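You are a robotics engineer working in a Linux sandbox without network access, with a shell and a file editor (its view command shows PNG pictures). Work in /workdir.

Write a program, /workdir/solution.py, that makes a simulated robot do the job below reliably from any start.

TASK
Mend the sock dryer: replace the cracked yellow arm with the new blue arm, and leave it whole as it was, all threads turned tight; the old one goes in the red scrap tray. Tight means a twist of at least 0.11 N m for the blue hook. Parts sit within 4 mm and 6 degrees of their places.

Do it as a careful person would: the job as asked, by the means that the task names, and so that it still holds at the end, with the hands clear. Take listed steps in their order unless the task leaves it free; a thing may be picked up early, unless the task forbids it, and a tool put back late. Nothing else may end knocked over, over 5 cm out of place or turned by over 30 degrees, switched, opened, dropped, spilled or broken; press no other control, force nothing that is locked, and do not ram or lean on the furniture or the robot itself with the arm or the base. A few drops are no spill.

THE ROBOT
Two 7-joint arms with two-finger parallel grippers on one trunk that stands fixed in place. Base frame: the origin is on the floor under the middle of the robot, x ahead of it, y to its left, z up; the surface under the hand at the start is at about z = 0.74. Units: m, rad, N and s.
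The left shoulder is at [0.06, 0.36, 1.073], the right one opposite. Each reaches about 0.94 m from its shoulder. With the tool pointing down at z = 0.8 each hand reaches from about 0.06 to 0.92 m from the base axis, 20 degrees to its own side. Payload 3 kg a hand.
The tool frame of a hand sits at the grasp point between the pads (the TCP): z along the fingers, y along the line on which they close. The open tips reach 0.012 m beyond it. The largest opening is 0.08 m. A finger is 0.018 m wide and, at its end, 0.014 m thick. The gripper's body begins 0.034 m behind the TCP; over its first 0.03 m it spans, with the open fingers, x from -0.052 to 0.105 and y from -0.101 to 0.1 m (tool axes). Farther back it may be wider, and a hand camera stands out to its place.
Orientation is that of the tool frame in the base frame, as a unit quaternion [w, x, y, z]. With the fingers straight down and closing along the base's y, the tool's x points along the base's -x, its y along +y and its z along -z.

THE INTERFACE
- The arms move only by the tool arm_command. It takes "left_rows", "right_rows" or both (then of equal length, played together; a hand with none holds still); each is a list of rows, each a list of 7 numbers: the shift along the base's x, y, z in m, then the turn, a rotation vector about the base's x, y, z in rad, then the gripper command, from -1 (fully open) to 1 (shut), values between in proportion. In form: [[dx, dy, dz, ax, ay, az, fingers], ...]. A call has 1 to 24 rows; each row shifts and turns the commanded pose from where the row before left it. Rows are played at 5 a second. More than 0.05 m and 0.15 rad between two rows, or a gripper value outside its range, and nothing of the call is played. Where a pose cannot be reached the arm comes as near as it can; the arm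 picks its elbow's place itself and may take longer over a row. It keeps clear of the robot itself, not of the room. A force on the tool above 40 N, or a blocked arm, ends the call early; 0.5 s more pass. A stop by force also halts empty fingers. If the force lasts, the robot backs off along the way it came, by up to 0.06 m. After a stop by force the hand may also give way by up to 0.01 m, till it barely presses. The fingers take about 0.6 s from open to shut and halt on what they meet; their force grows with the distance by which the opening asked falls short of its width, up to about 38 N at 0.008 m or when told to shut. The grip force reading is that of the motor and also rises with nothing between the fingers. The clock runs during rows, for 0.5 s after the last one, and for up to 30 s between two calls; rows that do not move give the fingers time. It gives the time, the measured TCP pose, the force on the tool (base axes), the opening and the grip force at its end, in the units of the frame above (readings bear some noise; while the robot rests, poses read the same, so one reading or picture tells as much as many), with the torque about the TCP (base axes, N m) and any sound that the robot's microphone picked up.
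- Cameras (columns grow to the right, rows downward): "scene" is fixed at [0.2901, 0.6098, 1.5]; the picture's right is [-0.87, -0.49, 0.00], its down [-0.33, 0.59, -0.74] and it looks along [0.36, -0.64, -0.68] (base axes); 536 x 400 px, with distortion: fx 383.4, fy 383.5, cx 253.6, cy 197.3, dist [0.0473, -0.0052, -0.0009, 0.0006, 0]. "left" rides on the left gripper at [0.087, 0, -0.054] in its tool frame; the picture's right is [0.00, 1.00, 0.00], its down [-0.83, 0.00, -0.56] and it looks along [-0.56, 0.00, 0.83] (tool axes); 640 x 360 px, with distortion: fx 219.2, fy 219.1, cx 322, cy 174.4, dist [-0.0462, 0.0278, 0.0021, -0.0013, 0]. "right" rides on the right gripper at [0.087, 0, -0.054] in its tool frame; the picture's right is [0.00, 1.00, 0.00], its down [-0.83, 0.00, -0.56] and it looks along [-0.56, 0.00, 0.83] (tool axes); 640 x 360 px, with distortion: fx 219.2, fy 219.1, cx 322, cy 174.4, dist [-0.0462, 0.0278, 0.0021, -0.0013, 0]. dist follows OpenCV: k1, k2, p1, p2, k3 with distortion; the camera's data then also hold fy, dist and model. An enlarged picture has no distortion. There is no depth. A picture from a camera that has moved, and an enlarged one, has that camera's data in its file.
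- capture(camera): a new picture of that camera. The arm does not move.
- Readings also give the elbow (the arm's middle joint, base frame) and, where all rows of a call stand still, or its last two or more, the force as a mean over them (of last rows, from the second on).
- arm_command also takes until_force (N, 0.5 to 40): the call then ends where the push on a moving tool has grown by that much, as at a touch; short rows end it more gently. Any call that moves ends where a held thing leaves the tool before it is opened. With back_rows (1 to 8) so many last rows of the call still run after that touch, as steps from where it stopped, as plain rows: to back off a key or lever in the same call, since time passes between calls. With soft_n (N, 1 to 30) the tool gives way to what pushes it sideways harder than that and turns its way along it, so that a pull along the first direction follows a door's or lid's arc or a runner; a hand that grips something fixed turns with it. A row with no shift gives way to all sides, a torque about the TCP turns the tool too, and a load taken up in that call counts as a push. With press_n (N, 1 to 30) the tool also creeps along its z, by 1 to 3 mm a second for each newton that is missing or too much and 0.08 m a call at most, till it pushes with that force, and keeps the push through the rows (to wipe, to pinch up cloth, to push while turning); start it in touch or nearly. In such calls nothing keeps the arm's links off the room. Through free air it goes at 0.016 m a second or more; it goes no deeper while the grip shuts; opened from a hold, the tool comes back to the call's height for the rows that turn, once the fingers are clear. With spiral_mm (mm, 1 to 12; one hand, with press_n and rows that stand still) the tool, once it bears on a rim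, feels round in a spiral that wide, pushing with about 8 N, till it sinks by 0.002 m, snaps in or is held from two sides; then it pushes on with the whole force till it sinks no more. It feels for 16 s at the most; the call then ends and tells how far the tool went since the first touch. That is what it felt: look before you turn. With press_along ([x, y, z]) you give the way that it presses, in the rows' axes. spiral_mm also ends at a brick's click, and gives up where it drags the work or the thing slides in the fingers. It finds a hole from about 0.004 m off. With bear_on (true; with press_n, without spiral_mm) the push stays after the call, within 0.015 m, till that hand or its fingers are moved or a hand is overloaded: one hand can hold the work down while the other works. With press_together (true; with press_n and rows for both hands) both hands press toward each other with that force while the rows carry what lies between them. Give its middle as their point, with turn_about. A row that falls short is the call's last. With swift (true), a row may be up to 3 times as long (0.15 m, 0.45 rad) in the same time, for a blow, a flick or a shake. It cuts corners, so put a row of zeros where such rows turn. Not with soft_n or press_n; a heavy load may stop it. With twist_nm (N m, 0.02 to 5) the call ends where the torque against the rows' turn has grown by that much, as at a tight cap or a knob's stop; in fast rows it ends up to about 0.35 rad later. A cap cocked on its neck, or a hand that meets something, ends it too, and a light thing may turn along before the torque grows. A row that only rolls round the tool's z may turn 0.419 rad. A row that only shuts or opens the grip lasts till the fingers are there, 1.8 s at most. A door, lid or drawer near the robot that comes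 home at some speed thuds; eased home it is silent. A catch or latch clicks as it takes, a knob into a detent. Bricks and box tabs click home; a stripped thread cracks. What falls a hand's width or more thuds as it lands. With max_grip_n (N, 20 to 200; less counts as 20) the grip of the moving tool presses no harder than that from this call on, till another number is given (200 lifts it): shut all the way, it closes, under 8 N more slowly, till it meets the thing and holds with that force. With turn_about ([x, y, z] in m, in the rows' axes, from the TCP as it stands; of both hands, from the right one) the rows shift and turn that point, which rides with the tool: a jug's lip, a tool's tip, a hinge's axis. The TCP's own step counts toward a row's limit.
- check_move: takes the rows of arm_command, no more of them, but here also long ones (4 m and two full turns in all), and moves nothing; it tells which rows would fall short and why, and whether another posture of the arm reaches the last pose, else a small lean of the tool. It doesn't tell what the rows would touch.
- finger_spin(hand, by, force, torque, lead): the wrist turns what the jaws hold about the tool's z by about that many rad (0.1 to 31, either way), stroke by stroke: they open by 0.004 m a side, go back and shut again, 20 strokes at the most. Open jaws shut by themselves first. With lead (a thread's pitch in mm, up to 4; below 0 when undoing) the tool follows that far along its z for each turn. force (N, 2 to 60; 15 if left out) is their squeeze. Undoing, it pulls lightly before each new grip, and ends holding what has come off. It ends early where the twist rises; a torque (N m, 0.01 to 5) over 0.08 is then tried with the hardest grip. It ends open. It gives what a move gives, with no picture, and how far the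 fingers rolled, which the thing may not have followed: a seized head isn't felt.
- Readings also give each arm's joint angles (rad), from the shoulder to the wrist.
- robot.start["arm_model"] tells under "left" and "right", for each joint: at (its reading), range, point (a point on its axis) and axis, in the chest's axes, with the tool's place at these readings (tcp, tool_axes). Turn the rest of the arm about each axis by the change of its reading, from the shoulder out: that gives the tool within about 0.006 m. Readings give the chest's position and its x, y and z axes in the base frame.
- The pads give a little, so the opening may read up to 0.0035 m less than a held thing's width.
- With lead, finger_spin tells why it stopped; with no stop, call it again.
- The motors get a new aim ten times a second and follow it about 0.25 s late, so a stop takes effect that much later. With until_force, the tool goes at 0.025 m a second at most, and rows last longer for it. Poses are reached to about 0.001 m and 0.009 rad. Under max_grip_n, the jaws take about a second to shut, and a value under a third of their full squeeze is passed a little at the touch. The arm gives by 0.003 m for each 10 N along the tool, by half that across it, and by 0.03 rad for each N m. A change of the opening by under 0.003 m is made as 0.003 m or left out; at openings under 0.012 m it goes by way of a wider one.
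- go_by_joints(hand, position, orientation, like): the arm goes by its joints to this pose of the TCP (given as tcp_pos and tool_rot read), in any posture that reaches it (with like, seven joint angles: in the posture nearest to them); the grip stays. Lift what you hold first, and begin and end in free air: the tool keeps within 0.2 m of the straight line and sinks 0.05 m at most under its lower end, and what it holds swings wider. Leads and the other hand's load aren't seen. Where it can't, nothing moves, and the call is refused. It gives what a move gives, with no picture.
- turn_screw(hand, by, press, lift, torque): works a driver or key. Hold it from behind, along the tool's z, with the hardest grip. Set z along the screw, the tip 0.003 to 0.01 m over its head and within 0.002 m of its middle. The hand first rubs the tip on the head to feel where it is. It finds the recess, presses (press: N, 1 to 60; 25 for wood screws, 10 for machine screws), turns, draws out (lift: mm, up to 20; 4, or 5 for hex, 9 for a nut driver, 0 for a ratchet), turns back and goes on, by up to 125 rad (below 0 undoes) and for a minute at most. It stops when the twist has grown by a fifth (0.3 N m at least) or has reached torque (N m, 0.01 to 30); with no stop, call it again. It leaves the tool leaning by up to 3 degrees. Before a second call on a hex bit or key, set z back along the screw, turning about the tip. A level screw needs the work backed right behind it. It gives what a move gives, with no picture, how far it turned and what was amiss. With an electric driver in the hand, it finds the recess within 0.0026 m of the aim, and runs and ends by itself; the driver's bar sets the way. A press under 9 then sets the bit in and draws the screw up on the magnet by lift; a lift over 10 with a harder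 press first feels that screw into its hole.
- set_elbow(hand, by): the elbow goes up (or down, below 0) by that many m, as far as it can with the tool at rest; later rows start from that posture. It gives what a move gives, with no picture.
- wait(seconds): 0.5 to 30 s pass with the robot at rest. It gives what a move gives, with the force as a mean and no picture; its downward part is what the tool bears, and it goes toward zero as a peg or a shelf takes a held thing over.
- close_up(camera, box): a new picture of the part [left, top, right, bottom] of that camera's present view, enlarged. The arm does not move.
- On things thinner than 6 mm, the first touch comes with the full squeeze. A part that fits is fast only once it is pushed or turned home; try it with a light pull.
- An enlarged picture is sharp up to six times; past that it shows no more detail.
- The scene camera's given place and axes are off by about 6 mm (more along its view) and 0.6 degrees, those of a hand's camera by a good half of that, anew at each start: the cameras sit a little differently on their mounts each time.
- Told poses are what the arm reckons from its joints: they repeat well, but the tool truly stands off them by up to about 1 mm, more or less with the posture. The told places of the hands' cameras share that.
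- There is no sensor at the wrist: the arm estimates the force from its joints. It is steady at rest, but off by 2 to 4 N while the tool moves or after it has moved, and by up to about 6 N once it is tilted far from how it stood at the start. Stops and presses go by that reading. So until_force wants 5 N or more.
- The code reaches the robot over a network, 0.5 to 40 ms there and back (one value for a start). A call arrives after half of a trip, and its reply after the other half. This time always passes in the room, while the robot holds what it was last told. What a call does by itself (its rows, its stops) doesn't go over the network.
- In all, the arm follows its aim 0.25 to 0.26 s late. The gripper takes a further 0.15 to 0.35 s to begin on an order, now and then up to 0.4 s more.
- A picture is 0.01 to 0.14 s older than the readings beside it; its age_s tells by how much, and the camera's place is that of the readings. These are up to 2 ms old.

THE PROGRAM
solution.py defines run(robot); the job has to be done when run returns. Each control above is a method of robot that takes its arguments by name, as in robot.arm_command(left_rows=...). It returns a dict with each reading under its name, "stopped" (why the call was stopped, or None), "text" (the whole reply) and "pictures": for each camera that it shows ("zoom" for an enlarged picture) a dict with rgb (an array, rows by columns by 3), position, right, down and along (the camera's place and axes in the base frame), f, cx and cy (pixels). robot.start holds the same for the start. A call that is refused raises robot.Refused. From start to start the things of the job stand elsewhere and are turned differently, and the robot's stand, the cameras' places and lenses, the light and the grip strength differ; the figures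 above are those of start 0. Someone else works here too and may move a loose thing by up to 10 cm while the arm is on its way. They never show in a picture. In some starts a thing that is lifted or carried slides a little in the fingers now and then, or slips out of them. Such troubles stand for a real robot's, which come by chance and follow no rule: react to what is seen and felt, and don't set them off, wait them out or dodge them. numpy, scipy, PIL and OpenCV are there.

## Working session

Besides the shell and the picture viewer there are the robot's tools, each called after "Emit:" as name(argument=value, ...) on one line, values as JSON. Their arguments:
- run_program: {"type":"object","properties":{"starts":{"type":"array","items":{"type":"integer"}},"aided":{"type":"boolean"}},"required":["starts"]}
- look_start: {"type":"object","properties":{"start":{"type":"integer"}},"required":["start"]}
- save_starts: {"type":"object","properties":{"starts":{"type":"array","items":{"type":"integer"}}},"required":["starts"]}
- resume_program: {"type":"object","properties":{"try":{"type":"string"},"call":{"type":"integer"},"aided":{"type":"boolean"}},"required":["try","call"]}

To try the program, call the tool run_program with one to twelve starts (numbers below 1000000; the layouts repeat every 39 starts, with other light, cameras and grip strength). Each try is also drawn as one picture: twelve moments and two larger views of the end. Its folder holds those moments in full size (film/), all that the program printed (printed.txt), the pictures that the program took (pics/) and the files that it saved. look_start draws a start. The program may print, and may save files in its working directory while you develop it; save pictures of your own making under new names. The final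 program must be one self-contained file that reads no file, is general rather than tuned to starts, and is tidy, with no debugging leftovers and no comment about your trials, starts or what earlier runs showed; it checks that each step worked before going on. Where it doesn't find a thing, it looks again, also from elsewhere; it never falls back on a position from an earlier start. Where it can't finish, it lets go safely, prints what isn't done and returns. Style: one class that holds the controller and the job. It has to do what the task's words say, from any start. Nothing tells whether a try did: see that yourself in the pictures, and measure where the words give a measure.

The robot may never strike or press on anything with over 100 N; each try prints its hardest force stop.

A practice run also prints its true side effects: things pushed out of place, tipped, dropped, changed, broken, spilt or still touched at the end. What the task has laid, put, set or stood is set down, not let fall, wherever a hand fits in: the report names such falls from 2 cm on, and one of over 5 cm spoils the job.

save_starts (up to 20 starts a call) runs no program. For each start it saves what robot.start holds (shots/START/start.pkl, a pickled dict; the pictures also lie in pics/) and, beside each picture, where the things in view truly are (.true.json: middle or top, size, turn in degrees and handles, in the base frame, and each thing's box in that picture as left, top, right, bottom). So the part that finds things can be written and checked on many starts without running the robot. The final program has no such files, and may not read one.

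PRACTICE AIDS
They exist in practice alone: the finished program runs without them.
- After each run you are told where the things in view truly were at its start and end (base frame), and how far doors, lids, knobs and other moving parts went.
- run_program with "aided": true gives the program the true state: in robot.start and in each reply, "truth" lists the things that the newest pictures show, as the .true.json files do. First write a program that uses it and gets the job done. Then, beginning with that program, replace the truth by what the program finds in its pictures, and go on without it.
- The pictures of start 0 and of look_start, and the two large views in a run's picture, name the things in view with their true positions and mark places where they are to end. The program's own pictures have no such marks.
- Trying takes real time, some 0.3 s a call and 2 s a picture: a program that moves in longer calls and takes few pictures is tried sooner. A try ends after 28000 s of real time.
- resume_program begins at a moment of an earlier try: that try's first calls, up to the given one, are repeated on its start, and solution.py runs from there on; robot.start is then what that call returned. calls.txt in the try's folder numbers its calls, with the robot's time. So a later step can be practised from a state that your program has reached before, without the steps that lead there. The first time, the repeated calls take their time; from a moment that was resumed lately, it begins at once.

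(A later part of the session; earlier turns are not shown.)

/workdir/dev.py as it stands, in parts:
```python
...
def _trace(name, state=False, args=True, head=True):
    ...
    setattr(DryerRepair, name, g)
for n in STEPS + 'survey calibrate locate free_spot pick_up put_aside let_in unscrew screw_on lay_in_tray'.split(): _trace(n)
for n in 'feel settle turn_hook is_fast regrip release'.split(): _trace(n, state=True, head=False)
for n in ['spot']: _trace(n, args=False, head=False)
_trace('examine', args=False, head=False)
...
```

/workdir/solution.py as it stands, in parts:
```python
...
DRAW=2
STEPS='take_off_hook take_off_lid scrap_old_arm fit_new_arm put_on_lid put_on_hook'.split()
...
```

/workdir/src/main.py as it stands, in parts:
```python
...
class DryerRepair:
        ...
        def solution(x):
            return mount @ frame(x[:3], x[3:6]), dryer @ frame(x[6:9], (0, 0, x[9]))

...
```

```bash
cd /workdir && sed -n 900,1230p src/main.py
```

```text
        """Ever wider searches for a thing, each of which gives (pose, share matched)."""
        last = self.pose[name]
        middle, hub = self.centred(name, last)[:3, 3], self.dryer[hand][:3, 3]
        if name not in self.lost:
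            for height, back, swing in ((0.25, 0.05, 0), (0.3, 0.1, 0.7), (0.3, 0.1, -0.7)):
                self.work_with(hand)
                self.travel(hand, self.viewpoint(hand, middle, height, back, swing))
                yield self.glance(hand, name, last)
        yield self.hunt(hand, name, middle)
        if name == "lid" and norm(middle[:2] - hub[:2]) < 0.02:
            yield self.glance(hand, name, self.dryer[hand])
        for shift in ((-0.1, 0), (-0.1, -0.3), (-0.1, 0.3), (0.1, -0.15), (0.1, 0.15)):
            place = frame(hub + np.r_[shift, 0])
            yield self.hunt(self.nearest_hand(place), name, place[:3, 3])

    def locate(self, hand, name):
        """Find a thing anew, starting where it was last known to be."""
        for pose, share in self.sightings(hand, name):
            if share > 0.55:
                self.pose[name] = pose
                self.lost.discard(name)
                return
        raise LookupError(f"the {name} was not found")

    def nearest_hand(self, *poses):
        return min(self.SIDE, key=lambda hand: max(self.stretch(hand, pose) for pose in poses))

    # ------------------------------------------------------------------ room on the table

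    def cells(self, points):
        """Map coordinates of points."""
        return (points[..., :2] - self.map_corner) / self.CELL

    def relief(self, hand, but=()):
        """A map of the heights of all that stands on the table, save the things named."""
        tops = np.full(self.bare.shape, self.table, np.float32)
        for piece in sorted(self.solids(hand, but), key=lambda piece: piece[:, 2].max()):
            corners = cv2.convexHull(self.cells(piece).round().astype(np.int32))
            cv2.fillConvexPoly(tops, corners, float(piece[:, 2].max()))
        return tops

    def gripper(self, opening):
        """Points that fill the gripper and its fingers, in the tool's frame."""
        finger = np.vstack([lattice((-0.009, 0.009), (0, 0.014), (-0.01, 0.011), step=0.007),
                            lattice((-0.012, 0.012), (0.008, 0.03), (-0.03, -0.015))]) + (0, opening / 2, 0)
        return np.vstack([self.BODY, finger, finger * (1, -1, 1)])

    def fits(self, tool, opening, relief):
        """Whether the gripper is clear of the table and all on it at this pose."""
        points = apply(tool, self.gripper(opening))
        return (points[:, 2] > self.sample(relief, self.cells(points))).all()

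    def note_table(self, view):
        """Add what a wide picture shows to the map of bare table; returns the cells that it shows bare."""
        bare, seen = (self.from_above(view, image, self.table, self.map_corner, self.CELLS, self.CELL) > 0.5
                      for image in (self.mask(view, "table") * view["seen"], view["seen"]))
        bare = cv2.medianBlur(np.uint8(bare), 3)
        self.bare += np.where(bare, 3, -1) * seen
        return bare

    def clearance(self, free):
        """How far the free cells of a map extend round each cell."""
        return cv2.distanceTransform(np.pad(np.uint8(free), 1), cv2.DIST_L2, 5)[1:-1, 1:-1] * self.CELL

    def free_place(self, hand, user):
        """Level axes on the table where this hand can put its thing down and the user can get at it."""
        name, in_hand = self.held[hand]
        rest = self.rest(name, in_hand)
        size = norm(apply(rest, np.vstack(self.pieces(name)))[:, :2], axis=1).max()
        places = self.map_corner + self.CELL * np.dstack(np.mgrid[:self.CELLS, :self.CELLS][::-1])
        hub = self.dryer[hand][:3, 3]
        stretches = np.array([norm(places - self.shoulder[either][:2], axis=2) for either in (hand, user)])
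        handy = (stretches.min(0) > 0.35) & (stretches.max(0) < self.REACH - 0.04)
        for back, swing in ((0.3, 0.0), (0.2, 0.6), (0.2, -0.6)):
            relief = self.relief(hand)
            room, gap = self.clearance(self.bare > 0), self.clearance(relief < self.table + 0.002)
            score = (np.minimum(room, size + 0.08) + np.minimum(gap, size + 0.11)
                     - 0.1 * norm(places - hub[:2], axis=2) - np.maximum(stretches.max(0) - self.REACH + 0.12, 0))
            usable = handy & (room > max(0.8 * size, 0.055)) & (gap > max(size, 0.06))
            for place in places[usable][np.argsort(-score[usable])][:1500:15]:
                choices = [frame(np.r_[place, self.table], (0, 0, yaw)) for yaw in np.arange(12) * np.pi / 6]
                choice = self.best_place(hand, name, in_hand, choices, cv2.dilate(relief, np.ones((7, 7))))
                if choice is not None:
                    return choice
            self.travel(hand, self.viewpoint(hand, hub, 0.33, back, swing))
            self.note_table(self.look(hand))
        raise RuntimeError("there is no free place on the table")

    def rest(self, name, in_hand):
        """The pose, about the middle of its place, in which a thing that is held like this is set down."""
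        pieces = self.pieces(name)
        if abs(in_hand[2, 1]) > 0.65 and name != "lid":
            lying = frame(turn=(-np.sign(in_hand[2, 1]) * np.pi / 2, 0, 0))
            corners = apply(lying, np.vstack(pieces))
            return frame(np.r_[-middle_of([corners])[:2], -corners[:, 2].min()]) @ lying
        if name.endswith("arm"):
            return frame((0.02, 0.045, 0), (0, -0.41, 0)) @ frame((-0.079, 0, 0.07))
        return np.eye(4)

    def best_place(self, hand, name, in_hand, places, relief):
        """Of these places, the one where the hand can set the thing down with its wrist least turned; or None."""
        tool = self.rest(name, in_hand) @ inv(in_hand)
        width = self.width[hand] if hand in self.held else 0.012
        for place in sorted(places, key=lambda place: abs(self.roll(hand, place @ tool))):
            if self.fits(raised(place @ tool, 0.008), width + 0.014, relief) and self.can_reach(hand, place @ tool):
                return place
        return None

    def tray_place(self, hand, in_hand):
        """Level axes on the tray's floor where the hand can put the old arm down, or None."""
        floor = raised(self.pose["tray"], self.TRAY_FLOOR)
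        places = [frame(floor[:3, 3], (0, 0, heading(floor) + turn)) for turn in (0, np.pi)]
        return self.best_place(hand, "old arm", in_hand, places, self.relief(hand, ["old arm"]))

    # ------------------------------------------------------------------ grips

    def top_grips(self, name):
        """Grips from above on an upright part: (the tool's pose in the part's frame, width), the best first."""
        if name == "hook":
            return [(frame((0, 0, 0.078), (0, 0, turn)) @ self.DOWN, 0.008) for turn in (0, np.pi)]
        if name == "lid":
            return [(frame((0, 0, 0.0195), (0, 0, turn)) @ self.DOWN, 0.032) for turn in np.arange(16) * np.pi / 8]
        return [(frame((x, 0, -0.007), (0, 0, np.pi)) @ self.DOWN, 0.01)
                for x in ((0.077, 0.114) if name == "new arm" else (0.114, 0.077))]

    def other_grips(self, name):
        """Grips for a part that has fallen: leaning ones, and those across its flat side; the best first."""
        if name == "lid":
            return [(tool @ frame(turn=(0, lean, 0)) @ frame((0, 0, -0.003)), width)
                    for lean in (-0.3, 0.3, -0.6) for tool, width in self.top_grips(name)]
        if name == "hook":
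            sites = [((0, 0.009), 0, 0.03), ((0, 0.0593), 0, 0.05), ((0, 0.0593), np.pi / 4, 0.05)]
            sites += [((0.021 * np.cos(a), 0.0593 + 0.021 * np.sin(a)), a, 0.008) for a in np.arange(5) * np.pi / 4]
        else:
            sites = [((0.079, -0.045), 0, 0.012), ((0.142, -0.045), 0, 0.012), ((0.006, -0.027), 0, 0.012),
                     ((0.045, -0.006), np.pi / 2, 0.012), ((0.11, -0.006), np.pi / 2, 0.012)]
        grips = []
        for lean in (0, -0.3, 0.3, -0.6):
            for back in (0.0, 0.004, 0.007):
                for (x, z), slant, width in sites:
                    for across in (1, -1):
                        for along in (1, -1):
                            closing, way = along * np.array([np.cos(slant), 0, np.sin(slant)]), np.array([0, across, 0])
                            tool = frame((x, 0, z), np.c_[np.cross(closing, way), closing, way])
                            grips.append((withdrawn(tool @ frame(turn=(0, lean, 0)), back), width))
        return grips

    def second_grips(self, name, tool, width):
        """The grips from above that leave room for another hand, which holds the part with this grip."""
        first = cKDTree(apply(tool, self.gripper(width + 0.014)))
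        return [grip for grip in self.top_grips(name)
                if first.query(apply(grip[0], self.gripper(grip[1] + self.PLAY)))[0].min() > 0.01]

    def choose_grip(self, name, aim):
        """A hand and a grip for a part as it lies.

        aim(hand, in_hand) is the tool's pose at the part's destination, or None if it cannot be brought there
        like that. Failing such a grip, one is chosen that allows a hand-over, and failing that any.
        """
        pose = self.pose[name]
        choices = []
        for hand in self.SIDE:
            relief = self.relief(hand, [name])
            for order, grips in enumerate((self.top_grips(name), self.other_grips(name))):
                for number, (offset, width) in enumerate(grips):
                    tool, rank = pose @ offset, number if order or name.endswith("arm") else 0
                    if tilt(tool @ self.DOWN) < 0.9 and all(
                            self.fits(withdrawn(tool, by), width + self.PLAY, relief) for by in (0, 0.055)):
                        cost = self.stretch(hand, tool) + 0.03 * abs(self.roll(hand, tool))
                        choices.append(((order, rank // (1 + 31 * order), cost), hand, (offset, width)))
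        choices.sort(key=lambda choice: choice[0])
        tests = (lambda hand, grip: aim(hand, inv(grip[0])) is not None,
                 lambda hand, grip: name != "old arm" and self.second_grips(name, *grip),
                 lambda hand, grip: True)
        for test in tests:
            for _, hand, grip in choices:
                if self.can_reach(hand, pose @ grip[0], withdrawn(pose @ grip[0], 0.055)) and test(hand, grip):
                    return hand, grip
        raise RuntimeError(f"neither hand can get at the {name}")

    # ------------------------------------------------------------------ handling parts

    def pick_up(self, hand, name, grip):
        """Close the hand on a thing, after a last look at it from close by."""
        offset, width = grip
        pose = self.everything()[name]
        self.set_opening(hand, width + self.PLAY)
        self.travel(hand, withdrawn(pose @ offset, 0.055))
        if name == "lid" and self.on_stud(hand, pose):
            pose = frame(self.dryer[hand][:3, 3], pose[:3, :3])
        else:
            turn = 1e-4 if name == "lid" else 0.08
            pose, share = self.examine(hand, name, pose, (0.004, 0.004, 0.0007, 0.005, 0.005, turn))
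            if share < 0.5:
                raise RuntimeError(f"the {name} is not where it was")
        self.settle(hand, withdrawn(pose @ offset, 0.03))
        if self.feel(hand, pose @ offset) > 0.004 or not self.close_on(hand, name, pose, grip):
            self.move(hand, withdrawn(self.tool(hand), 0.055), 0.02)
            raise RuntimeError(f"the fingers missed the {name}")

    def close_on(self, hand, name, pose, grip):
        """Shut the fingers, which centre the thing between them; False if they do not hold it."""
        offset, width = grip
        self.set_opening(hand, 0)
        if abs(self.opening(hand) - (width - 0.001)) > 0.004:
            self.set_opening(hand, width + self.PLAY)
            return False
        miss = inv(self.tool(hand)) @ pose @ offset
        self.held[hand] = (name, frame(miss[:3, 3] * (1, 0, 1), rotvec(miss) * (0, 1, 0)) @ inv(offset))
        self.width[hand] = self.opening(hand)
        self.pose.pop(name, None)
        return True

    def draw_out(self, hand, height):
        """Lift the held thing straight off whatever it sits in or lies on."""
        if self.feel(hand, raised(self.tool(hand), height), 15) > 0.005:
            name = self.held[hand][0]
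            self.let_go(hand)
            raise RuntimeError(f"the {name} does not come free")

    def measure_grip(self, hand):
        """See how the held thing sits between the fingers, in which it may have slid."""
        name, in_hand = self.held[hand]
        tool = self.tool(hand)
        for slack in (1, 3):
            doubt = (0.003 * slack, 0.0005, 0.004 * slack, 0.005, 0.05 * slack, 0.005)
            pose, share = self.examine(hand, name, tool @ in_hand, doubt, tool, 0.008 * slack)
            if share > 0.55:
                self.held[hand] = (name, inv(tool) @ pose)
                return

    def holding(self, hand, pose):
        """The tool pose that puts the held thing at this pose."""
        return pose @ inv(self.held[hand][1])

    def let_go(self, hand):
        """Open the hand and take it back along its fingers."""
        self.check_grip(hand)
        self.forget(hand)
        self.set_opening(hand, self.width[hand] + 0.016)
        self.move(hand, withdrawn(self.tool(hand), 0.05), 0.02)

    def hover(self, hand, place):
        """Bring the held thing over the place where it is to be set down."""
        self.travel(hand, self.above(hand, self.holding(hand, place @ self.rest(*self.held[hand])), 0.21))

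    def put_down(self, hand, place):
        """Lower the held thing until it bears at this place, and leave it there."""
        self.measure_grip(hand)
        name, in_hand = self.held[hand]
        rest = self.rest(name, in_hand)
        self.travel(hand, self.holding(hand, raised(place @ rest, 0.035)))
        if not 0.001 < self.feel(hand, self.holding(hand, raised(place @ rest, -0.008)), 5) < 0.022:
            raise RuntimeError(f"the {name} does not bear where it should")
        if name.endswith("arm") and tilt(rest) < 1:
            self.tip_over(hand, place)
            self.pose[name] = (place @ frame((0, 0.055, 0.005), (np.pi / 2, 0, 0))
                               @ frame((0, -rest[1, 3], 0)) @ rest)
        else:
            self.let_go(hand)

    def tip_over(self, hand, place):
        """Let an arm that stands on its tenon and inner peg down onto its side, leaning on a finger."""
        self.forget(hand)
        self.set_opening(hand, 0.028)
        x, y, radius = (inv(place) @ self.tool(hand))[:3, 3]
        yaw = heading(inv(place) @ self.tool(hand) @ self.DOWN)
        path = [place @ frame((x, y + 0.009 - (radius + 0.008) * np.sin(angle), max(radius * np.cos(angle), 0.015)),
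                              (0, -0.41 * max(0.0, 1 - angle / 0.8), 0)) @ frame(turn=(0, 0, yaw)) @ self.DOWN
                for angle in np.radians(np.arange(4, 91, 4))]
        self.follow(hand, path + [path[-1] @ frame((0, 0.001 * k, 0)) for k in range(1, 4)], until_force=12)
        self.move(hand, self.above(hand, self.tool(hand), 0.1), 0.015)

    def put_aside(self, hand, user):
        """Put the held thing on a free part of the table, within the user's reach."""
        for _ in range(4):
            place = self.free_place(hand, user)
            self.hover(hand, place)
            column, row = self.cells(place[:3, 3]).round().astype(int)
            if self.clearance(self.note_table(self.look(hand)))[row, column] > 0.02:
                return self.put_down(hand, place)
            self.bare[row - 6:row + 7, column - 6:column + 7] = -3
        raise RuntimeError(f"there is no place to put the {self.held[hand][0]}")

    def meeting(self, giver):
        """A pose of the held part in the air and a grip with which the other hand can take it there; or None."""
        taker, (name, in_hand) = self.other(giver), self.held[giver]
        first, relief = inv(in_hand), self.relief(giver)
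        at = (min(self.dryer[giver][0, 3] - 0.14, 0.58), 0, self.table + 0.26)
        for grip in self.second_grips(name, first, self.width[giver]):
            a, b = first[:3, 2], grip[0][:3, 2]
            upright = Rotation.align_vectors([(0, 0, -1), (0, self.SIDE[taker], 0)], [a + b, a - b])[0].as_matrix()
            for yaw, lean in sorted(lattice((-0.9, 0.9), (-0.3, 0.3), step=0.3), key=norm):
                pose = frame(at, (0, 0, yaw)) @ frame(turn=(lean, 0, 0)) @ frame(turn=upright) @ frame(-grip[0][:3, 3])
                tools = {giver: pose @ first, taker: pose @ grip[0]}
                if all(self.fits(tool, 0.08, relief) and self.can_reach(hand, tool, withdrawn(tool, 0.12))
                       for hand, tool in tools.items()):
                    return pose, grip
        return None

    def hand_over(self, giver):
        """Pass a part that is held by its side to the other hand, which takes it by its top; False if it cannot."""
        taker, name = self.other(giver), self.held[giver][0]
        self.measure_grip(giver)
        meeting = self.meeting(giver)
        if meeting is None:
            return False
        pose, grip = meeting
        self.travel(giver, self.holding(giver, pose))
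        self.measure_grip(giver)
        self.travel(taker, withdrawn(self.everything()[name] @ grip[0], 0.12))
        self.pick_up(taker, name, grip)
        self.let_go(giver)
        self.move(giver, withdrawn(self.tool(giver), 0.07))
        return True

    def fetch(self, name, aim, user):
        """Get a part into a hand that can bring it to its destination (see choose_grip); returns the hand."""
        for _ in range(8):
            hand = self.holder(name)
            if hand is None:
                hand, grip = self.choose_grip(name, aim)
                self.work_with(hand)
                self.pick_up(hand, name, grip)
                if name != "hook" or not self.on_stud(hand, self.everything()[name]):
                    self.draw_out(hand, 0.045 if self.tool(hand)[2, 3] > self.table + 0.05 else 0.015)
            self.work_with(hand)
            if aim(hand, self.held[hand][1]) is not None:
                return hand
            if name == "old arm" or not self.hand_over(hand):
                self.put_aside(hand, user)
```

```bash
cd /workdir && sed -n 1230,1503p src/main.py
```

```text
                self.put_aside(hand, user)
                self.locate(user, name)
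        raise RuntimeError(f"the {name} could not be taken the right way")

    def fetch_for(self, name, seat):
        """Get a part into a hand that can lower it into its seat, which is given in the dryer's frame."""
        def aim(hand, in_hand):
            tool = self.dryer[hand] @ seat @ inv(in_hand)
            return tool if tilt(tool @ self.DOWN) < 0.35 and self.can_reach(hand, tool, raised(tool, 0.06)) else None

        return self.fetch(name, aim, self.hub_hand())

    def let_in(self, hand, seat, depth, slack):
        """Bring the held part over its seat (in the dryer's frame) and lower it by depth into it."""
        def tool(lift):
            return self.holding(hand, raised(self.dryer[hand] @ seat, lift))

        def short_by():
            return self.tool(hand)[2, 3] - tool(0)[2, 3]

        name = self.held[hand][0]
        self.travel(hand, self.above(hand, tool(depth + 0.06), 0))
        self.measure_grip(hand)
        self.move(hand, tool(depth + 0.025), 0.02)
        self.measure_dryer(hand)
        self.settle(hand, tool(depth + 0.01), self.held[hand][1][:3, 3])
        self.feel(hand, raised(self.tool(hand), -short_by() - 0.003), 6)
        if short_by() > slack and name != "new arm":
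            self.play(hand, [np.zeros(6)] * 6, press_n=8, spiral_mm=3)
            self.check_grip(hand)
        if short_by() > slack:
            self.draw_out(hand, depth + 0.02 - short_by())
            raise RuntimeError(f"the {name} did not go into its seat")

    # ------------------------------------------------------------------ the thread

    def on_stud(self, hand, pose):
        """Whether the lid or the hook, at this pose, is on the hub's stud."""
        place = (inv(self.dryer[hand]) @ pose)[:3, 3]
        return norm(place[:2]) < 0.006 and -0.008 < place[2] < 0.03 and tilt(pose) < 0.3

    def turn_hook(self, hand, angle, rate, **options):
        """Turn the held hook about the vertical, rising or sinking with its thread."""
        before = self.roll(hand, self.tool(hand))
        rows = int(np.ceil(abs(angle) / rate))
        step = np.array([0, 0, self.PITCH / (2 * np.pi), 0, 0, 1]) * angle / rows
        stopped = self.play(hand, [step] * rows, **options)
        self.undone += self.roll(hand, self.tool(hand)) - before
        self.check_grip(hand)
        return stopped

    def stroke(self, hand, way):
        """The size of the next stroke in this direction: up to a quarter turn past the wrist's middle."""
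        return min(np.pi, np.pi / 2 - way * self.roll(hand, self.tool(hand)))

    def regrip(self, hand, swing):
        """Open wide, swing the hand by this angle and grip the hook on the stud again."""
        self.forget(hand)
        self.set_opening(hand, 0.08)
        lift = self.LID_HEIGHT + self.PITCH * max(self.undone, 0) / (2 * np.pi)
        hook = self.pose["hook"] = frame(apply(self.dryer[hand], (0, 0, lift)), (0, 0, heading(self.pose["hook"])))
        if swing and self.play(hand, [np.array([0, 0, 0, 0, 0, swing / 8])] * 8):
            raise RuntimeError("the fingers touched the hook")
        grip = min(self.top_grips("hook"), key=lambda grip: norm(hook @ grip[0] - self.tool(hand)))
        self.move(hand, hook @ grip[0])
        if not self.close_on(hand, "hook", hook, grip):
            raise RuntimeError("the fingers missed the hook")

    def is_fast(self, hand):
        """Try the held hook with a light pull."""
        before = self.tool(hand)[2, 3]
        self.play(hand, [np.array([0, 0, 0.0015, 0, 0, 0])] * 2)
        self.check_grip(hand)
        if self.tool(hand)[2, 3] - before > 0.0011:
            return False
        self.play(hand, [np.array([0, 0, -0.0015, 0, 0, 0])] * 2)
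        return True

    def unscrew(self, hand):
        """Turn the held hook until it comes off."""
        self.tight = False
        for _ in range(30):
            if self.stroke(hand, 1) > 0.2 and self.turn_hook(hand, self.stroke(hand, 1), 0.25):
                self.let_go(hand)
                raise RuntimeError("the hook could not be turned")
            if not self.is_fast(hand):
                self.draw_out(hand, 0.02)
                self.thread = max(self.thread, self.undone)
                return
            self.regrip(hand, -np.pi)
        raise LookupError("the hook does not come off")

    def start_thread(self, hand):
        """Press the hook lightly on the stud and turn it until the thread holds it."""
        self.undone = self.thread - np.pi / 2
        if self.stroke(hand, -1) < 1.2:
            self.regrip(hand, np.pi)
        elif norm((inv(self.dryer[hand]) @ self.tool(hand))[:2, 3]) > 0.002:
            self.regrip(hand, 0)
        self.turn_hook(hand, -self.stroke(hand, -1), 0.2, press_n=4)
        if not self.is_fast(hand):
            self.draw_out(hand, 0.02)
            raise RuntimeError("the hook's thread did not take")

    def twist(self, hand):
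        """The torque about the vertical that the resting hand bears."""
        self.play(hand, [np.zeros(6)] * 3)
        return self.now[hand + "_moment"][2]

    def tighten(self, hand):
        """Creep on until the hook is tight and, if that takes little more, faces as it did; False if it turns freely."""
        for step in range(16):
            twist = self.twist(hand)
            ahead = heading(inv(self.dryer[hand] @ self.hook_seat) @ self.everything()["hook"])
            if twist > 0.8 or (twist > 0.5 and not 0.0 < ahead < 0.5):
                self.forget(hand)
                self.set_opening(hand, 0.03)
                self.tight = twist - self.twist(hand) > 0.2
                self.move(hand, withdrawn(self.tool(hand), 0.05), 0.02)
                return True
            if step >= 5 and twist < 0.2:
                break
            self.turn_hook(hand, -0.035, 0.02)
        return False

    def screw_on(self, hand):
        """Turn the held hook down its thread until it is tight, and let it go."""
        for _ in range(40):
            if self.stroke(hand, -1) < 0.2:
                self.regrip(hand, np.pi)
            swift = min(self.undone - 1.2 * np.pi, self.stroke(hand, -1))
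            if swift > 0.1:
                stopped = self.turn_hook(hand, -swift, 0.25, twist_nm=0.5)
            else:
                stopped = self.turn_hook(hand, -self.stroke(hand, -1), 0.07, twist_nm=0.3)
            if (stopped or self.now[hand + "_moment"][2] > 0.45) and self.tighten(hand):
                return
            if self.undone < -4 * np.pi:
                break
        self.let_go(hand)
        raise RuntimeError("the hook does not come tight")

    # ------------------------------------------------------------------ the job

    def hub_hand(self):
        return self.nearest_hand(self.dryer["left"])

    def is_aside(self, hand, name):
        """Whether a part is down on the table."""
        return apply(self.pose[name], np.vstack(self.pieces(name)))[:, 2].min() < self.table + 0.02

    def is_scrapped(self, hand, name):
        """Whether the old arm lies within the tray's rim."""
        self.locate(hand, "tray")
        corners = apply(inv(self.pose["tray"]) @ self.pose[name], np.vstack(self.pieces(name)))
        return (np.abs(corners) < (0.114, 0.074, 0.03)).all()

    def seat(self, name):
        """Where a part belongs, in the dryer's frame."""
        return {"new arm": self.slot(0, self.ARM_SAG), "lid": np.eye(4), "hook": self.hook_seat}[name]

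    def is_fitted(self, hand, name):
        """Whether a close look shows a part in its seat, and the hook has been turned tight."""
        seat = self.dryer[hand] @ self.seat(name)
        if name != "new arm":
            seat = frame(seat[:3, 3], (0, 0, heading(self.pose[name])))
        corners = np.vstack(self.THINGS[name][1])
        if norm(apply(seat, corners) - apply(self.pose[name], corners), axis=1).max() > 0.012:
            return False
        pose, share = self.examine(hand, name, seat, (0.002, 0.002, 0.002, 0.01, 0.01, 0.03 if name != "lid" else 1e-4))
        if share < 0.55 or norm(apply(seat, corners) - apply(pose, corners), axis=1).mean() > 0.0035:
            return False
        self.pose[name] = seat
        return name != "hook" or self.tight

    def take_off(self, name):
        """Take the hook or the lid off the dryer and stand it on the table."""
        def aim(hand, in_hand):
            pose = self.everything()[name]
            return pose if hand == self.hub_hand() or not self.on_stud(hand, pose) else None

        hand = self.fetch(name, aim, self.hub_hand())
        pose = self.everything()[name]
        if name == "hook" and self.on_stud(hand, pose):
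            if self.hook_seat is None:
                self.hook_seat = frame((0, 0, self.LID_HEIGHT), (0, 0, heading(inv(self.dryer[hand]) @ pose)))
            self.unscrew(hand)
        self.put_aside(hand, self.hub_hand())

    def scrap(self, name):
        """Lay the old arm in the tray, after a last look at where that stands."""
        hand = self.fetch(name, self.tray_place, self.nearest_hand(self.pose["tray"]))
        for _ in range(3):
            place = self.tray_place(hand, self.held[hand][1])
            if place is None:
                break
            self.hover(hand, place)
            before = self.pose["tray"]
            self.pose["tray"], share = self.glance(hand, "tray", before)
            if share < 0.45:
                self.pose["tray"] = before
                self.locate(hand, "tray")
            elif norm(self.pose["tray"][:2, 3] - before[:2, 3]) < 0.008:
                return self.put_down(hand, place)
        raise RuntimeError("the hand did not get over the tray")

    def fit_part(self, name):
        """Let the new arm or the lid into its seat."""
        seat, depth = (self.slot(), 0.038) if name == "new arm" else (self.seat(name), 0.033)
        hand = self.fetch_for(name, seat)
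        self.let_in(hand, seat, depth, 0.003)
        self.let_go(hand)

    def fit_hook(self, name):
        """Screw the hook on, starting it so that it will face as it did when it is tight."""
        seat = self.seat(name) @ frame((0, 0, 0.005), (0, 0, 0.27))
        hand = self.hub_hand()
        if name in self.pose and self.on_stud(hand, self.pose[name]):
            self.pick_up(hand, name, self.choose_grip(name, lambda taker, _: seat if taker == hand else None)[1])
            if self.is_fast(hand):
                return self.screw_on(hand)
            self.draw_out(hand, 0.02)
        hand = self.fetch_for(name, seat)
        self.let_in(hand, seat, 0.01, 0.003)
        self.start_thread(hand)
        self.screw_on(hand)

    def bring(self, name, action, is_done):
        """Repeat an action on a part until a fresh look shows that it has worked."""
        for turn in range(8):
            try:
                if not self.holder(name):
                    hand = self.hub_hand() if name in ("hook", "lid") else self.nearest_hand(self.pose[name])
                    self.locate(hand, name)
                    if is_done(hand, name):
                        return
                if turn < 7:
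                    action(name)
            except (RuntimeError, self.robot.Refused) as trouble:
                print(f"Trouble: {trouble}.")
        raise RuntimeError(f"too much went wrong with the {name}")

    def withdraw(self):
        """Put down whatever is held and take both hands clear."""
        for hand in sorted(self.SIDE, key=lambda hand: hand in self.held):
            try:
                if hand in self.held:
                    self.put_aside(hand, hand)
                self.park(hand)
            except (RuntimeError, self.robot.Refused) as trouble:
                print(f"The {hand} hand could not be taken clear: {trouble}.")

    def run(self):
        steps = [("take off the hook", "hook", self.take_off, self.is_aside),
                 ("take off the lid", "lid", self.take_off, self.is_aside),
                 ("scrap the old arm", "old arm", self.scrap, self.is_scrapped),
                 ("fit the new arm", "new arm", self.fit_part, self.is_fitted),
                 ("put the lid back", "lid", self.fit_part, self.is_fitted),
                 ("screw the hook tight", "hook", self.fit_hook, self.is_fitted)]
        try:
            self.survey()
            for hand in sorted(self.SIDE, key=lambda hand: hand == self.hub_hand()):
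                self.calibrate(hand)
            while steps:
                self.bring(*steps[0][1:])
                steps.pop(0)
            print("The dryer is mended and the old arm is in the tray.")
        except (RuntimeError, LookupError, self.robot.Refused) as trouble:
            print(f"Giving up: {trouble}. Not done: {', '.join(step[0] for step in steps)}.")
        self.withdraw()


def run(robot):
    DryerRepair(robot).run()
```

```bash
cd /workdir && python3 - <<'E'
s=open('dev.py').read()
s=s.replace("for n in STEPS + 'survey calibrate locate free_spot pick_up put_aside let_in unscrew screw_on lay_in_tray'.split(): _trace(n)",
"for n in 'take_off scrap fit_part fit_hook survey calibrate locate hunt pick_up put_aside put_down let_in unscrew start_thread screw_on tighten hand_over fetch withdraw'.split(): _trace(n)")
s=s.replace("for n in 'feel settle turn_hook is_fast regrip release'.split(): _trace(n, state=True, head=False)",
"for n in 'feel settle turn_hook is_fast regrip let_go twist tip_over'.split(): _trace(n, state=True, head=False)")
s=s.replace("for n in ['spot']: _trace(n, args=False, head=False)",
"for n in 'glance recognise free_place choose_grip meeting is_aside is_scrapped is_fitted'.split(): _trace(n, args=False, head=False)")
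open('dev.py','w').write(s)
E
cat > dev.sh <<'E'
#!/bin/bash
# usage: dev.sh [DRAW] [extra.py]
{ cat src/main.py; echo; echo "DRAW=${1:-0}"; cat dev.py; [ -n "$2" ] && cat $2; } > solution.py
python3 -c "import ast;ast.parse(open('solution.py').read())"
E
./dev.sh 3; python3 -c "import solution"; rm -f log.txt; ls runs | tail -3; df -h . | tail -1
```

```text
025_start22
025_start34
025_start9
/dev/vda        252G  2.0G   80G   3% /
```

Emit:
run_program(starts=[0], aided=true)

```text
start 0: the program ran to its end; ended at 493 s after 329 calls; force stops 0; side effects: none; picture: runs/026_start0/film.png
truly, at the start (base frame, m): blue arm middle [0.68, -0.145, 0.785], turned -90.0 degrees; blue arm middle [0.762, -0.097, 0.785], turned -30.0 degrees; blue arm middle [0.762, -0.003, 0.785], turned 30.0 degrees; blue arm middle [0.68, 0.044, 0.785], turned 90.0 degrees; blue arm middle [0.673, -0.38, 0.797], turned 0.0 degrees; blue arm middle [0.598, -0.097, 0.785], turned -150.0 degrees; hub lid middle [0.68, -0.05, 0.83], turned -90.0 degrees; blue hook middle [0.68, -0.05, 0.882], turned -90.0 degrees; cracked yellow arm middle [0.598, -0.003, 0.785], turned 150.0 degrees; scrap tray top [0.68, 0.29, 0.744], turned -90.0 degrees; red scrap tray middle [0.68, 0.29, 0.755], turned -90.0 degrees
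truly, at the end (base frame, m): blue arm middle [0.68, -0.145, 0.785], turned -90.0 degrees; blue arm middle [0.762, -0.097, 0.785], turned -30.0 degrees; blue arm middle [0.762, -0.003, 0.785], turned 30.0 degrees; blue arm middle [0.68, 0.044, 0.785], turned 90.0 degrees; blue arm middle [0.598, -0.003, 0.785], turned 150.0 degrees; blue arm middle [0.598, -0.097, 0.785], turned -150.0 degrees; hub lid middle [0.681, -0.05, 0.83], turned -91.0 degrees; blue hook middle [0.68, -0.05, 0.882], turned -98.0 degrees; cracked yellow arm middle [0.675, 0.266, 0.749], turned 177.0 degrees; scrap tray top [0.68, 0.29, 0.744], turned -90.0 degrees
The dryer is mended and the old arm is in the tray.
```

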